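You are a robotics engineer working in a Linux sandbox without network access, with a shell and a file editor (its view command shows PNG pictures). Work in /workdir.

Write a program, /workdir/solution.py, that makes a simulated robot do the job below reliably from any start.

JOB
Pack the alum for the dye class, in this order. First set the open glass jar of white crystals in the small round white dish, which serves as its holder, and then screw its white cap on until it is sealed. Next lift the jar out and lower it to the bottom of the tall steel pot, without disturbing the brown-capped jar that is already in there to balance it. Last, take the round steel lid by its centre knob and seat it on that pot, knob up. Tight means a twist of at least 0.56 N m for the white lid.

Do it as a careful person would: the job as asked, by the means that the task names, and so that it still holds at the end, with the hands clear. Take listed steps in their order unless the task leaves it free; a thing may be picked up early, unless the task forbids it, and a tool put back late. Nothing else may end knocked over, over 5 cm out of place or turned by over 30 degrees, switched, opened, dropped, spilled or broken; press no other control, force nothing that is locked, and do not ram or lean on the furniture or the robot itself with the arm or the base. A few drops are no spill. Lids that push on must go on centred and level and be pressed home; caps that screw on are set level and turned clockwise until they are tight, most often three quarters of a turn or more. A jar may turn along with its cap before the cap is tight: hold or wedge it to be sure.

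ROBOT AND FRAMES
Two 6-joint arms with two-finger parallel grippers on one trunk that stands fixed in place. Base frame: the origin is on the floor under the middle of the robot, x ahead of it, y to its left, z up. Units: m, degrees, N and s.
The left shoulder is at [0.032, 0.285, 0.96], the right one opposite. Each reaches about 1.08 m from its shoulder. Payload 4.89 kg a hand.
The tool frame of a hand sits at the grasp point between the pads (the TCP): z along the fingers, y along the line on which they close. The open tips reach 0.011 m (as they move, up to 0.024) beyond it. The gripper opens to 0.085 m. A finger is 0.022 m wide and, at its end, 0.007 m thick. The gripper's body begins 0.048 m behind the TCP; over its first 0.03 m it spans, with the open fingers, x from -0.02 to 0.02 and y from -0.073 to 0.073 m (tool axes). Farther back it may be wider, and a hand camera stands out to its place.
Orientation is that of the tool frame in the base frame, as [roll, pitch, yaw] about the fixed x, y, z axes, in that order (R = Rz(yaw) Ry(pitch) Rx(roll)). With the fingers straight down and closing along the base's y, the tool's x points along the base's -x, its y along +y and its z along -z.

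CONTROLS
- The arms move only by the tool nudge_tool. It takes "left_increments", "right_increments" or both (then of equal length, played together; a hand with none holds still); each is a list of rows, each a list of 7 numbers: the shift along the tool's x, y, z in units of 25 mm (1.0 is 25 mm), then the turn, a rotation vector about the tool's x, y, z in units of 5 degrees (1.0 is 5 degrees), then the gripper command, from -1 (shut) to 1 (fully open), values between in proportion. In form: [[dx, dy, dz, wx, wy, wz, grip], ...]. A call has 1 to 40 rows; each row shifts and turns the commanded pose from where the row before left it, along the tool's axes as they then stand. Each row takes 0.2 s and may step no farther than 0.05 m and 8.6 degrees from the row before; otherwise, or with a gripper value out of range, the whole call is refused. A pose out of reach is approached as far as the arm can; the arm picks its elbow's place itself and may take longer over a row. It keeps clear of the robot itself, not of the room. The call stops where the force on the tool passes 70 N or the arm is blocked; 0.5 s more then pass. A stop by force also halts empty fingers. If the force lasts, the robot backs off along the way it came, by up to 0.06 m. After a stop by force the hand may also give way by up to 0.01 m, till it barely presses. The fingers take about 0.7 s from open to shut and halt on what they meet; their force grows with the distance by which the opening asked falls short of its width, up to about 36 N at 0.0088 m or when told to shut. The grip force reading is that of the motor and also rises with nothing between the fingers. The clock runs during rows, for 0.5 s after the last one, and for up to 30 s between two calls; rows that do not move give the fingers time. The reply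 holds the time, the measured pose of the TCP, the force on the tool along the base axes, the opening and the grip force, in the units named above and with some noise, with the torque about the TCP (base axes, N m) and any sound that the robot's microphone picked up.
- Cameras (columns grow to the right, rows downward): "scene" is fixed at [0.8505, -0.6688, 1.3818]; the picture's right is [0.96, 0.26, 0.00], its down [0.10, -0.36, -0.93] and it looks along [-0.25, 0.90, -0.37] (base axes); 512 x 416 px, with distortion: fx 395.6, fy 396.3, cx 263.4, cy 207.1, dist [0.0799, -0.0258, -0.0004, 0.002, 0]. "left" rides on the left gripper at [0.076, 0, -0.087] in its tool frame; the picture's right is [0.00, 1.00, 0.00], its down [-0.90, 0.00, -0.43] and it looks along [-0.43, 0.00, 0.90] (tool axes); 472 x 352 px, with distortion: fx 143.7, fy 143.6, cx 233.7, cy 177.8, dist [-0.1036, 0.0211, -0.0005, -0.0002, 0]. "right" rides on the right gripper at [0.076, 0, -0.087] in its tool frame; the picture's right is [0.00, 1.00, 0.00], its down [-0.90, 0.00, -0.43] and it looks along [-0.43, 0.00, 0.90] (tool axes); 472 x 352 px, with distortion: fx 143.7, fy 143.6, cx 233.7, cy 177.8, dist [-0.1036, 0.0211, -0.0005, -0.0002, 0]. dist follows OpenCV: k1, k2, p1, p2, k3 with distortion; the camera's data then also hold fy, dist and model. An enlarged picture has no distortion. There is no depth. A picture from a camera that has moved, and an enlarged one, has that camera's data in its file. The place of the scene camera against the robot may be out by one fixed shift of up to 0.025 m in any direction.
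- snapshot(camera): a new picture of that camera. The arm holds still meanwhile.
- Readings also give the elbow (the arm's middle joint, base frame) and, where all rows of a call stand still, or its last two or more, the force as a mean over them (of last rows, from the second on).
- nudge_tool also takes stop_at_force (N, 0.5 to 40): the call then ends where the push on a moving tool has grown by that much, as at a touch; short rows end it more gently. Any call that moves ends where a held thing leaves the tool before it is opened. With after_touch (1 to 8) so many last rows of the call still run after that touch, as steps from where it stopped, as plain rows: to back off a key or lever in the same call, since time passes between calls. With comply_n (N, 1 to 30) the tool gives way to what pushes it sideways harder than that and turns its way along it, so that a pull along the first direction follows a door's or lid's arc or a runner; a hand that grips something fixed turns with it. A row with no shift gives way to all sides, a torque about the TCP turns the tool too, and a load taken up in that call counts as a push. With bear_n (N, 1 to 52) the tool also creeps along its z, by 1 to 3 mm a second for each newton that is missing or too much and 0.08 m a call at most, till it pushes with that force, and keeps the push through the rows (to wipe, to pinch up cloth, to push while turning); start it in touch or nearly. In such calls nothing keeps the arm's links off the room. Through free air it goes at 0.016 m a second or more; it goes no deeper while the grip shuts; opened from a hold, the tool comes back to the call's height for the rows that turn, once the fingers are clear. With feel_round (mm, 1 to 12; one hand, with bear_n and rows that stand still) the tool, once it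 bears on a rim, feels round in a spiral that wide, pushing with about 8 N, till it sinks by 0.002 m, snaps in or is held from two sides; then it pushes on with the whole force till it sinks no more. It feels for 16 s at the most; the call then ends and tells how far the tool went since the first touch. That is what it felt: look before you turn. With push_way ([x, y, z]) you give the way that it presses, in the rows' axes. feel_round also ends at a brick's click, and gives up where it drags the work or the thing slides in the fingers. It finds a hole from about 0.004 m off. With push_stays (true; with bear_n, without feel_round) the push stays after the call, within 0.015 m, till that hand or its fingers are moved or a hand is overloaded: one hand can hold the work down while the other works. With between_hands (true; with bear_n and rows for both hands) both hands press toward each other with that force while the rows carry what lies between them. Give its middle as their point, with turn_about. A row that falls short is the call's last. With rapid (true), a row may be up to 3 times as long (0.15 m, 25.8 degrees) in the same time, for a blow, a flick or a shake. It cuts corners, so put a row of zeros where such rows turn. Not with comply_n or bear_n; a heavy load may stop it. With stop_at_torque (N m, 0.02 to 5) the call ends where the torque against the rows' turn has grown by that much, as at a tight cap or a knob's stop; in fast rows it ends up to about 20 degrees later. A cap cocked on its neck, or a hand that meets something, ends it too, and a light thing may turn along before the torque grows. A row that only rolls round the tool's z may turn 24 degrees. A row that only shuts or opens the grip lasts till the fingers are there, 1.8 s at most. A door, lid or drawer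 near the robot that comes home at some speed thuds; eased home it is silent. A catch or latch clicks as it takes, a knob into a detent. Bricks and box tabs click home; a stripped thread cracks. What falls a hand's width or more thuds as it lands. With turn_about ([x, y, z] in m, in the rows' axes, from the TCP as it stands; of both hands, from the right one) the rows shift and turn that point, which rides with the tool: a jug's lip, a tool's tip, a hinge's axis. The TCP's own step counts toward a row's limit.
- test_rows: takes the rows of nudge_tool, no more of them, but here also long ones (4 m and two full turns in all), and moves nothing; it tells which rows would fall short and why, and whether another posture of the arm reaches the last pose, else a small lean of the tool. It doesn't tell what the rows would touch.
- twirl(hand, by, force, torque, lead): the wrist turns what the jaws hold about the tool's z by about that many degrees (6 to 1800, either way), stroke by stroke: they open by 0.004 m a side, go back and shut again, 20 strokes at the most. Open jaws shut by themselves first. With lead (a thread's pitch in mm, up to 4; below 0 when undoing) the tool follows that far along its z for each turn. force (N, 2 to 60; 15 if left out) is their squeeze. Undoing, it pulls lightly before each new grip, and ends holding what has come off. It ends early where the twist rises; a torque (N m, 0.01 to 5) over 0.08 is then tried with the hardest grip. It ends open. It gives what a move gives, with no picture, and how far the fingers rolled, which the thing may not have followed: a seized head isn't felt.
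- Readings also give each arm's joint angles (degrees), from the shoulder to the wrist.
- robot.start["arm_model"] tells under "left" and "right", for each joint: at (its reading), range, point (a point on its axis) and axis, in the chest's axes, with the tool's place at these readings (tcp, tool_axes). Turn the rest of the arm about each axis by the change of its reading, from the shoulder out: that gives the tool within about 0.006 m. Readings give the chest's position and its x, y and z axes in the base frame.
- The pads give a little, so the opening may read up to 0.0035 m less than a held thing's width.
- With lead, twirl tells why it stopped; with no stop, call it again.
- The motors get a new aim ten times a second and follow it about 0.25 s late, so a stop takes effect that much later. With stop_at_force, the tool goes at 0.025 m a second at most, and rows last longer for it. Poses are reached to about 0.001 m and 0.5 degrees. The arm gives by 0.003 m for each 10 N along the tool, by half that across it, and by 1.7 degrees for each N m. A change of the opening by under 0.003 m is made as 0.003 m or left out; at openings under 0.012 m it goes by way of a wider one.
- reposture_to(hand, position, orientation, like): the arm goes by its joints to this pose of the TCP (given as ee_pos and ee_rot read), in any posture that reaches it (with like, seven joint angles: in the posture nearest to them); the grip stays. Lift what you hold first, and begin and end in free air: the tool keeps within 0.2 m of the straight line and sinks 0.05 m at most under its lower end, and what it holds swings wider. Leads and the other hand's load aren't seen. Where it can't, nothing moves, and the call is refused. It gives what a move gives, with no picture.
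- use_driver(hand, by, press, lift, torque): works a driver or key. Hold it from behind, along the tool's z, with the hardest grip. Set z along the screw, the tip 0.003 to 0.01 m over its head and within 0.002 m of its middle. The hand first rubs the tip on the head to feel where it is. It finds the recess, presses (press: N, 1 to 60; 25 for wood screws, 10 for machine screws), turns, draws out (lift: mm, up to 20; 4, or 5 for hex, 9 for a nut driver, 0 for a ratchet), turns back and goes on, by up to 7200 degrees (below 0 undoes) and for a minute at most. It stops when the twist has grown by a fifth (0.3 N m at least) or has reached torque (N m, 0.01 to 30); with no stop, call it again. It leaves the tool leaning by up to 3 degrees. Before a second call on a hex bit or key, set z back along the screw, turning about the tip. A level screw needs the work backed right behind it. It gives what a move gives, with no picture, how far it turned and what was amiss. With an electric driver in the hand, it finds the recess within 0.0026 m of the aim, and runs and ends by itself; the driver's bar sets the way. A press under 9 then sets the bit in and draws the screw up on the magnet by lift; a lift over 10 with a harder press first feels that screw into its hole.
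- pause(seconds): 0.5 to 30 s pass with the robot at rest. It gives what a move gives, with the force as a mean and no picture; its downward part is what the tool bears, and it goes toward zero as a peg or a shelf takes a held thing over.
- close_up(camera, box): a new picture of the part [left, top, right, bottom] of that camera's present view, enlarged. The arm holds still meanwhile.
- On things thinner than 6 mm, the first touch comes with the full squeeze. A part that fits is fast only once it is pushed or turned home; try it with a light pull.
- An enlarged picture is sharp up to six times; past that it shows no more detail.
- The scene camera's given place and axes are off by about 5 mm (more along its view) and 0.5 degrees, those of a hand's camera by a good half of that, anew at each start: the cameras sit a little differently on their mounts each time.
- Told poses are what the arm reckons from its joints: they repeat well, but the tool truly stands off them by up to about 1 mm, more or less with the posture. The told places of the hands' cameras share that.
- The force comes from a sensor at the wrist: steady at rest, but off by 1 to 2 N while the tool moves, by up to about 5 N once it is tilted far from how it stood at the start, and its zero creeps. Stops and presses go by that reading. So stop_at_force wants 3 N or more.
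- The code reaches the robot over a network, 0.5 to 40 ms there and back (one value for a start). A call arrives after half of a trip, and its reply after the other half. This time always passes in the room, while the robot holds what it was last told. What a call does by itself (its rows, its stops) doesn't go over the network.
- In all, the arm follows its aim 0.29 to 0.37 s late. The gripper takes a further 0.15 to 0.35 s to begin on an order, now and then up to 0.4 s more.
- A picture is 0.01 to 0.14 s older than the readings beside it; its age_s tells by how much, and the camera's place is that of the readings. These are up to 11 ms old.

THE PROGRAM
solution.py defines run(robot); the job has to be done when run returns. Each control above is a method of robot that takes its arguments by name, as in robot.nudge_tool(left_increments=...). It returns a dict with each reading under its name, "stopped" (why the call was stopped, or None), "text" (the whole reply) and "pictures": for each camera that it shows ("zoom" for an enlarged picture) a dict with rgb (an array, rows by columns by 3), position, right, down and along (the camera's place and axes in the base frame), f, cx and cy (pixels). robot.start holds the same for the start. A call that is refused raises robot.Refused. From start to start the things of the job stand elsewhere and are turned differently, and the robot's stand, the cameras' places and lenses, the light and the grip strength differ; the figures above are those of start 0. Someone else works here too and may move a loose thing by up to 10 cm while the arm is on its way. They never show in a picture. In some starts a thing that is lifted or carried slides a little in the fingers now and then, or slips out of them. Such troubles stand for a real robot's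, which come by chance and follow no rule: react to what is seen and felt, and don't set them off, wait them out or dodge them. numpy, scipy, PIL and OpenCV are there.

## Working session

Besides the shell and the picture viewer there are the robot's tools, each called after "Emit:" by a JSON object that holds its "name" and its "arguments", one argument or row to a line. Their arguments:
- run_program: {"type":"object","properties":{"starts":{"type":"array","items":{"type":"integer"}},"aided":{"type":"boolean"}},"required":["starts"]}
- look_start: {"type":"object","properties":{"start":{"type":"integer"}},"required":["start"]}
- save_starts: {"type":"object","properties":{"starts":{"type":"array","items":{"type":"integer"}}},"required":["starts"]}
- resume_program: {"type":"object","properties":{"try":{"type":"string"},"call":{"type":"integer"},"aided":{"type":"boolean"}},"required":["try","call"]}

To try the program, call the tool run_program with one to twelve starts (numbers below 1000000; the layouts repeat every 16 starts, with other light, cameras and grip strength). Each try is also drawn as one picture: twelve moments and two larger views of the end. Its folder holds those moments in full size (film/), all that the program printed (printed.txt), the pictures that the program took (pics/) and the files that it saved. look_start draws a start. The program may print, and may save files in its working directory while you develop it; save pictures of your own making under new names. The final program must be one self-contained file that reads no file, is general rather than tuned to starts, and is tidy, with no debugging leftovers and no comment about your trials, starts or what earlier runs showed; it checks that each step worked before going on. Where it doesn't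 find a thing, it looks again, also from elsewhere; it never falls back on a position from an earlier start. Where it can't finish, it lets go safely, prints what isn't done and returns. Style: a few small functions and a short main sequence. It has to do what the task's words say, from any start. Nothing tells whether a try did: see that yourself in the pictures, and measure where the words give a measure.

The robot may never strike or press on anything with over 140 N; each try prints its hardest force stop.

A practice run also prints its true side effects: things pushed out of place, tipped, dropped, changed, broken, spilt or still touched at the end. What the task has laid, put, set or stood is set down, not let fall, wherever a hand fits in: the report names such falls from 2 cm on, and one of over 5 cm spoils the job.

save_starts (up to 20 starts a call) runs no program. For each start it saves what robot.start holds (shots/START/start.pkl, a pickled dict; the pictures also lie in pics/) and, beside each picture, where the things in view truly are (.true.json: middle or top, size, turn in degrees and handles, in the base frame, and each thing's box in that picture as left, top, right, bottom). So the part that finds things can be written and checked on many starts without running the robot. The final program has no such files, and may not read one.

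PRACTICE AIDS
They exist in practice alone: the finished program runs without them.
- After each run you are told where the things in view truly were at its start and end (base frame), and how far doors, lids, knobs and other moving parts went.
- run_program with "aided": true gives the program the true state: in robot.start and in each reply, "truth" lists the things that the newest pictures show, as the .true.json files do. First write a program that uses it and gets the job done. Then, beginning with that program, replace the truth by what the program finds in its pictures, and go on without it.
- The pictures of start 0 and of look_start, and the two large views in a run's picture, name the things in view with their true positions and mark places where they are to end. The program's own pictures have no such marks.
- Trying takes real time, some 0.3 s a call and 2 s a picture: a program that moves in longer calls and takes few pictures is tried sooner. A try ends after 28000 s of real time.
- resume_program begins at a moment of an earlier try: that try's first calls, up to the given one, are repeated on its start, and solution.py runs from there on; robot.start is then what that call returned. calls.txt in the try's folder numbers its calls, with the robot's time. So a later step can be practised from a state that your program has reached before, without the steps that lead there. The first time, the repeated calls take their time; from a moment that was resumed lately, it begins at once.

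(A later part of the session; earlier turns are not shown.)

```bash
    """Bring the foot of the load to a place."""
    attitude = hand.attitude if attitude is None else attitude
    hand.move(foot - orientation(attitude) @ hand.load.offset, attitude, step, **options)
    check_load(hand)


def lift(hand, level):
    carry(hand, np.array([*load_foot(hand)[:2], level]), step=0.012)


def lower(hand, goal):
    """Lower the load until something bears it; return how far above the goal that is."""
    for _ in range(2):
        carry(hand, np.array([*goal[:2], min(load_foot(hand)[2], goal[2] + 0.016)]), step=0.006,
              within=0.0006, stop_at_force=6)
        if apart(load_foot(hand), goal) < 0.001:
            break
    hand.glide(goal - UP * 0.008 - orientation(hand.attitude) @ hand.load.offset, step=0.002, stop_at_force=5)
    return load_foot(hand)[2] - goal[2]


def release(bench, hand):
    """Open the fingers and draw them up, clear of what they held."""
    load, hand.load = hand.load, None
    bench.places[load.shape] = hand.position + hand.axes @ load.offset
    hand.fingers(load.grip.opening)
    hand.move(hand.position + UP * (load.shape.height - load.grip.low + (0.035 if load.shape is LID else 0.012)),
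              step=0.012, within=0.01)


def let_go(bench):
    """After a setback: put back what is still held, and draw the hands up."""
    for hand in (bench.left, bench.right):
        try:
            if holds(hand):
                load = hand.load
                above = load.origin - orientation(load.attitude) @ load.offset + UP * 0.02
                if apart(hand.position, above) > 0.01:
                    bench.travel(hand, above, load.attitude, level=hand.position[2] + 0.03, step=0.02)
                hand.glide(above - UP * 0.05, step=0.004, stop_at_force=5)
                release(bench, hand)
            hand.load = None
            if hand.opening == 0:
                hand.fingers(0.07)
            if hand.position[2] < 1.0:
                hand.move(hand.position - 0.06 * hand.axes[:, 2], step=0.015, within=0.03)
        except Setback as setback:
            print(f"While letting go: {setback}")


# ---------------------------------------------------------------- the steps

def calibrate_cameras(bench):
    """See the dish from several sides, to learn how each hand camera sits on its mount."""
    bench.know(bench.right, POT)
    for hand in (bench.left, bench.right):
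        if hand.camera_error is not None:
            continue
        dish = bench.find(hand, DISH) * (1, 1, 0) + UP * BENCH
        fits = [hand.measure(DISH, dish) for distance, roll in ((0.24, 0), (0.14, 120), (0.14, 0), (0.14, -120))
                if bench.aim(hand, dish + UP * DISH.height, distance, roll)]
        if len(fits) < 3 or not all(fits):
            raise Setback("the dish was not seen from all sides")
        error, misfit = mount_error(fits)
        if misfit > 0.6:
            raise Setback("the views of the dish disagree")
        hand.camera_error = error


def stands_in(foot, floor, within):
    return apart(foot, floor) < within and abs(foot[2] - floor[2]) < 0.004


def set_jar_in_dish(bench):
    hand = bench.right
    jar = bench.find(hand, JAR)
    if not stands_in(jar, bench.places[DISH] + UP * DISH_FLOOR, 0.008):
        dish = bench.find(hand, DISH)
        bench.know(hand, CAP)
        level = dish[2] + DISH.height + 0.012
        hand, pick, place = bench.plan_carry(JAR, JAR_BODY, dish + UP * DISH_FLOOR, level,
                                             (bench.right, bench.left), (0, 10, 20), (0,), (JAR,))
        bench.take(hand, JAR, JAR_BODY, pick, 0.07)
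        lift(hand, level)
        carry(hand, np.array([*dish[:2], level]), place)
        fit = hand.measure(DISH, dish, share=0.3, free_height=False)
        if not fit:
            raise Setback("the dish is no longer where it was")
        bench.places[DISH] = fit.foot
        carry(hand, np.array([*fit.foot[:2], level]), within=0.001)
        if lower(hand, fit.foot + UP * DISH_FLOOR) > 0.005:
            raise Setback("the jar did not go down into the dish")
        release(bench, hand)
        if not stands_in(bench.find(hand, JAR), fit.foot + UP * DISH_FLOOR, 0.008):
            raise Setback("the jar does not stand in the dish")


def cap_is_on(bench, cap):
    jar = bench.places[JAR]
    return apart(cap, jar) < 0.004 and -0.006 < cap[2] - jar[2] - CAP_LOOSE < 0.002


def set_cap_on_jar(bench):
    if cap_is_on(bench, bench.find(bench.right, CAP)):
        return
    jar = bench.places[JAR]
    level = jar[2] + JAR.height + 0.06
    hand, pick, place = bench.plan_carry(CAP, CAP_RIM, jar + UP * CAP_LOOSE, level,
                                         (bench.right, bench.left), (0, 10, 20), (0,), (CAP,))
    bench.take(hand, CAP, CAP_RIM, pick, 0.05)
    lift(hand, level - 0.04)
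    carry(hand, np.array([*jar[:2], level]), place)
    fit = hand.measure(JAR, jar, share=0.3, free_height=False)
    if not fit:
        raise Setback("the jar is no longer where it was")
    bench.places[JAR] = fit.foot
    seat = fit.foot + UP * CAP_LOOSE
    if lower(hand, seat) > 0.002:
        hand.send([np.zeros(6)] * 3, bear_n=8, feel_round=4, push_way=[*map(float, -UP @ hand.axes)])
        if load_foot(hand)[2] - seat[2] > 0.004:
            raise Setback("the cap did not sink over the neck")
    release(bench, hand)
    if not cap_is_on(bench, bench.find(hand, CAP)):
        raise Setback("the cap does not sit level on the neck")


STROKE = 28     # degrees to each side through which the turning hand clears the holding one


def plan_screwing(bench, cap):
    """The turning hand and the heading that both hands share."""
    options = []
    for turner, heading in product((bench.right, bench.left), range(-50, 51, 5)):
        holder, strokes = bench.other(turner), [(heading + s, 0, 0) for s in (-STROKE, 0, STROKE)]
        tcp, waist = grip_point(cap, CAP_RIM, strokes[0]), (heading, 67, 0)
        hold = grip_point(bench.places[JAR], JAR_WAIST, waist)
        if turner.reaches(tcp + UP * 0.025, strokes[1]) and holder.reaches(hold, waist):
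            points = [tcp + hand_points(0.07) @ orientation(a).T for a in strokes]
            room = bench.clearance(np.vstack(points + [hold + hand_points(0.085) @ orientation(waist).T]),
                                   (JAR, CAP, DISH))
            options.append((min(room, 0.02) - 2e-4 * abs(heading - holder.bearing(cap))
                            + 0.01 * (turner is bench.right), turner, heading))
    if not options:
        raise Setback("the jar is out of reach")
    return max(options, key=lambda option: option[0])[1:]


def turn_stroke(hand, cap, heading):
    """Grip the cap and turn it clockwise through one stroke at most; return the twist reached."""
    attitude = (heading + STROKE, 0, 0)
    hand.move(grip_point(cap, CAP_RIM, attitude), attitude, step=0.01, within=0.0008)
    zero = hand.read("wrist_torque")[2]
    hand.fingers(0)
    if abs(hand.read("gripper_width") - CAP_RIM.width) > 0.005:
        raise Setback("the fingers did not close on the cap")
    snug = hand.send([(0, 0, 0, 0, 0, 0.8)] * (STROKE // 2), bear_n=6, stop_at_torque=0.3)
    twist = 0.0
    while snug and twist < TWIST and facing(hand) > heading - STROKE:
        hand.send([(0, 0, 0, 0, 0, 0.2)] * 2)
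        twist = max(twist, hand.read("wrist_torque")[2] - zero)
    hand.attitude = np.array([facing(hand), 0, 0])
    hand.fingers(0.068)
    return twist


def facing(hand):
    """The heading of a hand that points straight down."""
    return np.degrees(np.arctan2(-hand.axes[1, 0], -hand.axes[0, 0]))


def screw_cap_tight(bench):
    set_cap_on_jar(bench)
    cap = bench.places[CAP]
    turner, heading = plan_screwing(bench, cap)
    holder, waist, middle = bench.other(turner), (heading, 67, 0), (heading, 0, 0)
    bench.use(turner)
    turner.fingers(CAP_RIM.opening)
    bench.travel(turner, grip_point(cap, CAP_RIM, middle) + UP * 0.025, middle)
    hold = grip_point(np.array([*cap[:2], bench.places[JAR][2]]), JAR_WAIST, waist)
    outside = hold - 0.12 * orientation(waist)[:, 2]
    holder.fingers(FULL_OPENING)
    bench.busy = None
    holder.move(outside - 0.05 * orientation(waist)[:, 2] + UP * 0.05, waist)
    holder.move(outside)
    try:
        fit = turner.measure(CAP, cap)
        if not fit or apart(fit.foot, cap) > 0.004:
            raise Setback("the jar is no longer where it was")
        holder.move(hold, step=0.006, within=0.001, stop_at_force=8)
        holder.fingers(0)
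        fit = turner.measure(CAP, cap)
        if not fit or abs(holder.read("gripper_width") - JAR_WAIST.width) > 0.006:
            raise Setback("the jar is not held")
        twists = []
        while len(twists) < 12 and max(twists, default=0) < TWIST and sum(t > TWIST_NEEDED for t in twists) < 2:
            twists.append(turn_stroke(turner, fit.foot, heading))
    finally:
        turner.fingers(CAP_RIM.opening)
        holder.fingers(FULL_OPENING)
        holder.glide(outside, step=0.012)
        turner.glide(turner.position + UP * 0.02, step=0.01)
        holder.glide(outside - 0.05 * orientation(waist)[:, 2] + UP * 0.05)
    if max(twists) < TWIST_NEEDED + 0.05:
        raise Setback("the cap did not get tight")
    if bench.find(turner, CAP)[2] - bench.places[JAR][2] > CAP_TIGHT + 0.002:
        raise Setback("the cap is tight but sits too high")


def plan_into_pot(bench):
    """A hand, its attitudes at the dish and in the pot, and the free spot on the pot's floor."""
    pot, cap = bench.places[POT], bench.places[CAP]
    spots = np.array([pot + (x, y, POT_FLOOR) for x, y in product(np.arange(-0.06, 0.061, 0.0075), repeat=2)])
    room = np.minimum(POT.radius - 0.005 - apart(spots, pot),
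                      apart(spots, bench.places[BROWN_JAR]) - BROWN_JAR.radius - 0.003) - JAR.radius
    spots, room = spots[room > 0.005], room[room > 0.005]
    options = []
    for hand, tilt, roll in product((bench.left, bench.right), range(25, 51, 5), (-180, 180)):
        merit, pick = bench.best_heading(hand, cap, CAP_ON_JAR, tilt, roll, 0.21, (CAP, JAR))
        for swing in range(-70, 71, 10) if merit > 0 else ():
            attitude = (hand.bearing(pot) + swing, tilt, roll)
            tcp = grip_point(spots + UP * CAP_TIGHT, CAP_ON_JAR, attitude)
            mouth = grip_point(pot_mouth(bench, hand) + UP * CAP_TIGHT, CAP_ON_JAR, attitude)
            able = hand.reaches(tcp, attitude) & hand.reaches(tcp + UP * 0.125, attitude)
            if able.any() and hand.reaches(mouth, attitude):
                points = tcp[able, None] + hand_points(CAP_ON_JAR.opening) @ orientation(attitude).T
                gaps = np.minimum(room[able], bench.clearance(points, (CAP, JAR)))
                options.append((gaps.max() - 1e-4 * tilt - 2e-5 * abs(swing), hand, pick, attitude,
                                spots[able][gaps.argmax()]))
    if not options:
        raise Setback("no free spot in the pot is within reach")
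    return max(options, key=lambda option: option[0])[1:]


def pot_mouth(bench, hand):
    """Where the jar's foot goes before it is lowered: over the pot, on the side of this arm."""
    pot = bench.places[POT]
    return pot + 0.04 * (hand.shoulder - pot) * (1, 1, 0) / apart(hand.shoulder, pot) + UP * (POT.height + 0.022)


def jar_is_in_pot(bench, cap):
    return stands_in(cap, bench.places[POT] + UP * (POT_FLOOR + CAP_TIGHT), POT.radius - JAR.radius)


def lower_jar_into_pot(bench):
    viewer = bench.busy or bench.right
    pot = bench.find(viewer, POT)
    bench.find(viewer, BROWN_JAR, pot)
    if jar_is_in_pot(bench, bench.find(viewer, CAP)):
        return
    hand, pick, place, spot = plan_into_pot(bench)
    mouth, spot = pot_mouth(bench, hand) + UP * CAP_TIGHT, spot + UP * CAP_TIGHT
    bench.take(hand, CAP, CAP_ON_JAR, pick, 0.06)
    bench.places.pop(JAR, None)
    lift(hand, mouth[2])
    carry(hand, mouth, place)
    fit = hand.measure(POT, pot, share=0.25, free_height=False)
    if not fit or apart(fit.foot, pot) > 0.008:
        raise Setback("the pot is no longer where it was")
    carry(hand, spot + UP * 0.122, step=0.006, stop_at_force=6)
    if lower(hand, spot) > 0.006:
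        raise Setback("the jar did not reach the bottom of the pot")
    release(bench, hand)
    hand.move(hand.position + UP * 0.095, step=0.012, within=0.01)
    if not jar_is_in_pot(bench, bench.find(hand, CAP)):
        raise Setback("the jar does not stand on the bottom of the pot")


def seat_lid(bench):
    pot = bench.places[POT]
    lid = bench.find(bench.left, LID)
    if apart(lid, pot) > 0.1:
        pot = bench.find(bench.left, POT)
    seat = pot + UP * LID_SEATED
    if stands_in(lid, seat, 0.004):
        return
    level = pot[2] + POT.height + 0.025
    hand, pick, place = bench.plan_carry(LID, KNOB, seat, level, (bench.left, bench.right),
                                         (35, 40, 45, 50, 55), (-180, 180), (LID,))
    bench.take(hand, LID, KNOB, pick, 0.07)
    lift(hand, level)
    carry(hand, np.array([*pot[:2], level]), place)
    if lower(hand, seat) > 0.006:
        raise Setback("the lid did not go down onto its seat")
    release(bench, hand)
    if not stands_in(bench.find(hand, LID), seat, 0.004):
        raise Setback("the lid is not seated")


STEPS = (("finding the things", calibrate_cameras),
         ("setting the jar in the dish", set_jar_in_dish),
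         ("screwing the cap on", screw_cap_tight),
         ("lowering the jar into the pot", lower_jar_into_pot),
         ("seating the lid on the pot", seat_lid))


def attempt(bench, name, step):
    """Do a step, beginning afresh after each setback; tell whether it was done."""
    for _ in range(5):
        try:
            step(bench)
            return True
        except (Setback, bench.left.robot.Refused) as setback:
            print(f"Setback in {name}: {setback}")
            let_go(bench)
    return False


def run(robot):
    bench = Bench(robot)
    for done, (name, step) in enumerate(STEPS):
        if not attempt(bench, name, step):
            print("Not done: " + ", ".join(name for name, _ in STEPS[done:]))
            break
    else:
        print("The alum is packed.")
    for hand in (bench.left, bench.right):
        attempt(bench, "drawing back", lambda b: b.park(hand))
E
cat > dbg.py <<'E'


# ======== debug tail ========
import pickle as _pk, traceback as _tb
_LOG=open('log.txt','w'); _PICS=[]; _T={}; _RUN=run; _S={'t':0}
np.set_printoptions(precision=4,suppress=True,linewidth=200)
def _log(*a): _LOG.write('%6.1f '%_S['t']+' '.join(str(x) for x in a)+'\n'); _LOG.flush()
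_print=print
def print(*a): _print(*a); _log('PRINT',*a)
_NAMES={'jar':'alum jar','cap':'white lid','dish':'weighing dish','pot':'mordant pot','steel lid':'stock pot lid','brown-capped jar':'brown lid'}
class _Spy:
    def __init__(s,r): s.r=r; s.start=r.start; s.Refused=r.Refused; s.n=0
    def __getattr__(s,name):
        def f(**k):
            r=getattr(s.r,name)(**k); s.n+=1; _S['t']=r.get('time_s',_S['t']); _S['n']=s.n
            for t in r.get('truth',[]):
                if 'centre' in t: _T[t['name']]=t
            if name=='nudge_tool':
                h='left' if 'left_increments' in k else 'right'
                extra=[(a,b) for a,b in r.items() if not a.startswith(('left','right','chest','stopped')) and a not in('text','truth','pictures','time_s')]
                _log('#%d'%s.n,h[0].upper(),len(k[h+'_increments']),{a:b for a,b in k.items() if 'incr' not in a and a!='push_way'} or '',r[h+'_ee_pos'],r[h+'_ee_rot'],'F',r[h+'_contact_force'],'Tz',r[h+'_wrist_torque'][2],'w',r[h+'_gripper_width'],'q',r[h+'_joint angles'][3],r[h+'_joint angles'][6],('STOP '+r['stopped'][:90]) if r['stopped'] else '',extra or '')
            return r
        return f
_fit,_cand=fit_outline,candidates
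def candidates(pic,shape,near,reach):
    c=_cand(pic,shape,near,reach); _S['score']=c[0][0]; _S['near']=near
    if reach>.05: _log('   wide #%d'%_S['n'],shape.name,[(round(float(a),2),b.round(3).tolist()) for a,b in c])
    return c
def fit_outline(pic,shape,foot,free):
    f=_fit(pic,shape,foot,free); t=_T.get(_NAMES[shape.name]); err=''
    if t:
        tf=np.array([*t['centre'][:2],t['foot_top_z'][0] if shape is not BROWN_JAR else .86]); err='err %s tilt %s'%(((f.foot-tf)*1000).round(1),t['tilt'])
    _log('   fit #%d'%_S['n'],shape.name,'free' if free else 'fixed','score %.2f share %.2f'%(_S['score'],f.share),f.foot,err)
    _PICS.append(dict(n=_S['n'],shape=shape.name,pic={k:v for k,v in pic.items() if k!='rgb'},jpg=cv2.imencode('.png',pic['rgb'])[1],near=_S['near'],free=free,foot=f.foot,share=f.share,truth=t,load=_S.get('load')))
    return f
def _wrap(name,show=False):
    g=globals()[name]
    def f(*a,**k):
        if not show: _log('==',name)
        r=g(*a,**k)
        if show: _log('==',name,'->',[x.name if isinstance(x,Hand) else np.round(x,4).tolist() for x in r] if isinstance(r,(list,tuple)) else r)
        return r
    globals()[name]=f
for _n in ('mount_error','plan_into_pot','plan_screwing','lower','turn_stroke'): _wrap(_n,True)
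for _n in ('set_cap_on_jar','let_go','release','lift'): _wrap(_n)
_att=attempt
def attempt(b,name,step):
    _log('=====',name); return _att(b,name,step)
def run(robot):
    try: _RUN(_Spy(robot))
    except Exception: _log(_tb.format_exc()); raise
    finally: _pk.dump(_PICS,open('fits.pkl','wb'))
E
cat > build.sh <<'E'
cd /workdir; if [ -n "$1" ]; then cat dev/sol.py dev/dbg.py $2 > solution.py; else cp dev/sol.py solution.py; fi; python3 -m py_compile solution.py
E
sh build.sh dbg; python3 -c "
from sol import *
from base0 import pose
print(abs(orientation((20,30,40))-pose(20,30,40)).max())"
```

```text
1.1102230246251565e-16
```

Emit:
{"name": "run_program", "arguments": {
  "starts": [0],
  "aided": true
}}

```text
start 0: the program ran to its end; ended at 271 s after 153 calls; force stops 0; side effects: none; picture: runs/010_start0/film.png
truly, at the start (base frame, m): alum jar middle [0.619, -0.065, 0.909], turned 104.0 degrees; weighing dish top [0.687, 0.059, 0.868], turned 27.0 degrees; mordant pot middle [0.887, 0.02, 0.956], turned -91.0 degrees; stock pot lid middle [0.746, 0.407, 0.89], turned -71.0 degrees
truly, at the end (base frame, m): alum jar middle [0.695, 0.069, 0.928], turned 129.0 degrees; weighing dish top [0.687, 0.06, 0.868], turned 20.0 degrees; mordant pot middle [0.887, 0.02, 0.956], turned -91.0 degrees; stock pot lid middle [0.746, 0.407, 0.89], turned -71.0 degrees; sponge middle [0.7, -0.61, 0.876]
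truly, parts that move: woad dye bottle pump slides from 0 (shut) to 13 (open) mm: -0 at the start, -0 to -0 on the way, -0 at the end; dye bench second drawer slides from 0 (shut) to 340 (open) mm: 0 at the start, 0 to 0 on the way, 0 at the end; weld dye bottle pump slides from 0 (shut) to 13 (open) mm: -0 at the start, -0 to -0 on the way, -0 at the end; dye bench third drawer slides from 0 (shut) to 340 (open) mm: 0 at the start, 0 to 0 on the way, 0 at the end
Setback in screwing the cap on: the cap does not sit level on the neck
Setback in screwing the cap on: the right hand was stopped: stopped in row 11 (right hand): the force on the tool changed by as much as was asked; the commanded pose now lies on the row's line, as far along as the tool got
Setback in screwing the cap on: the cap is no longer where it was
Setback in screwing the cap on: the cap is no longer where it was
Setback in screwing the cap on: the cap is no longer where it was
Not done: screwing the cap on, lowering the jar into the pot, seating the lid on the pot
```

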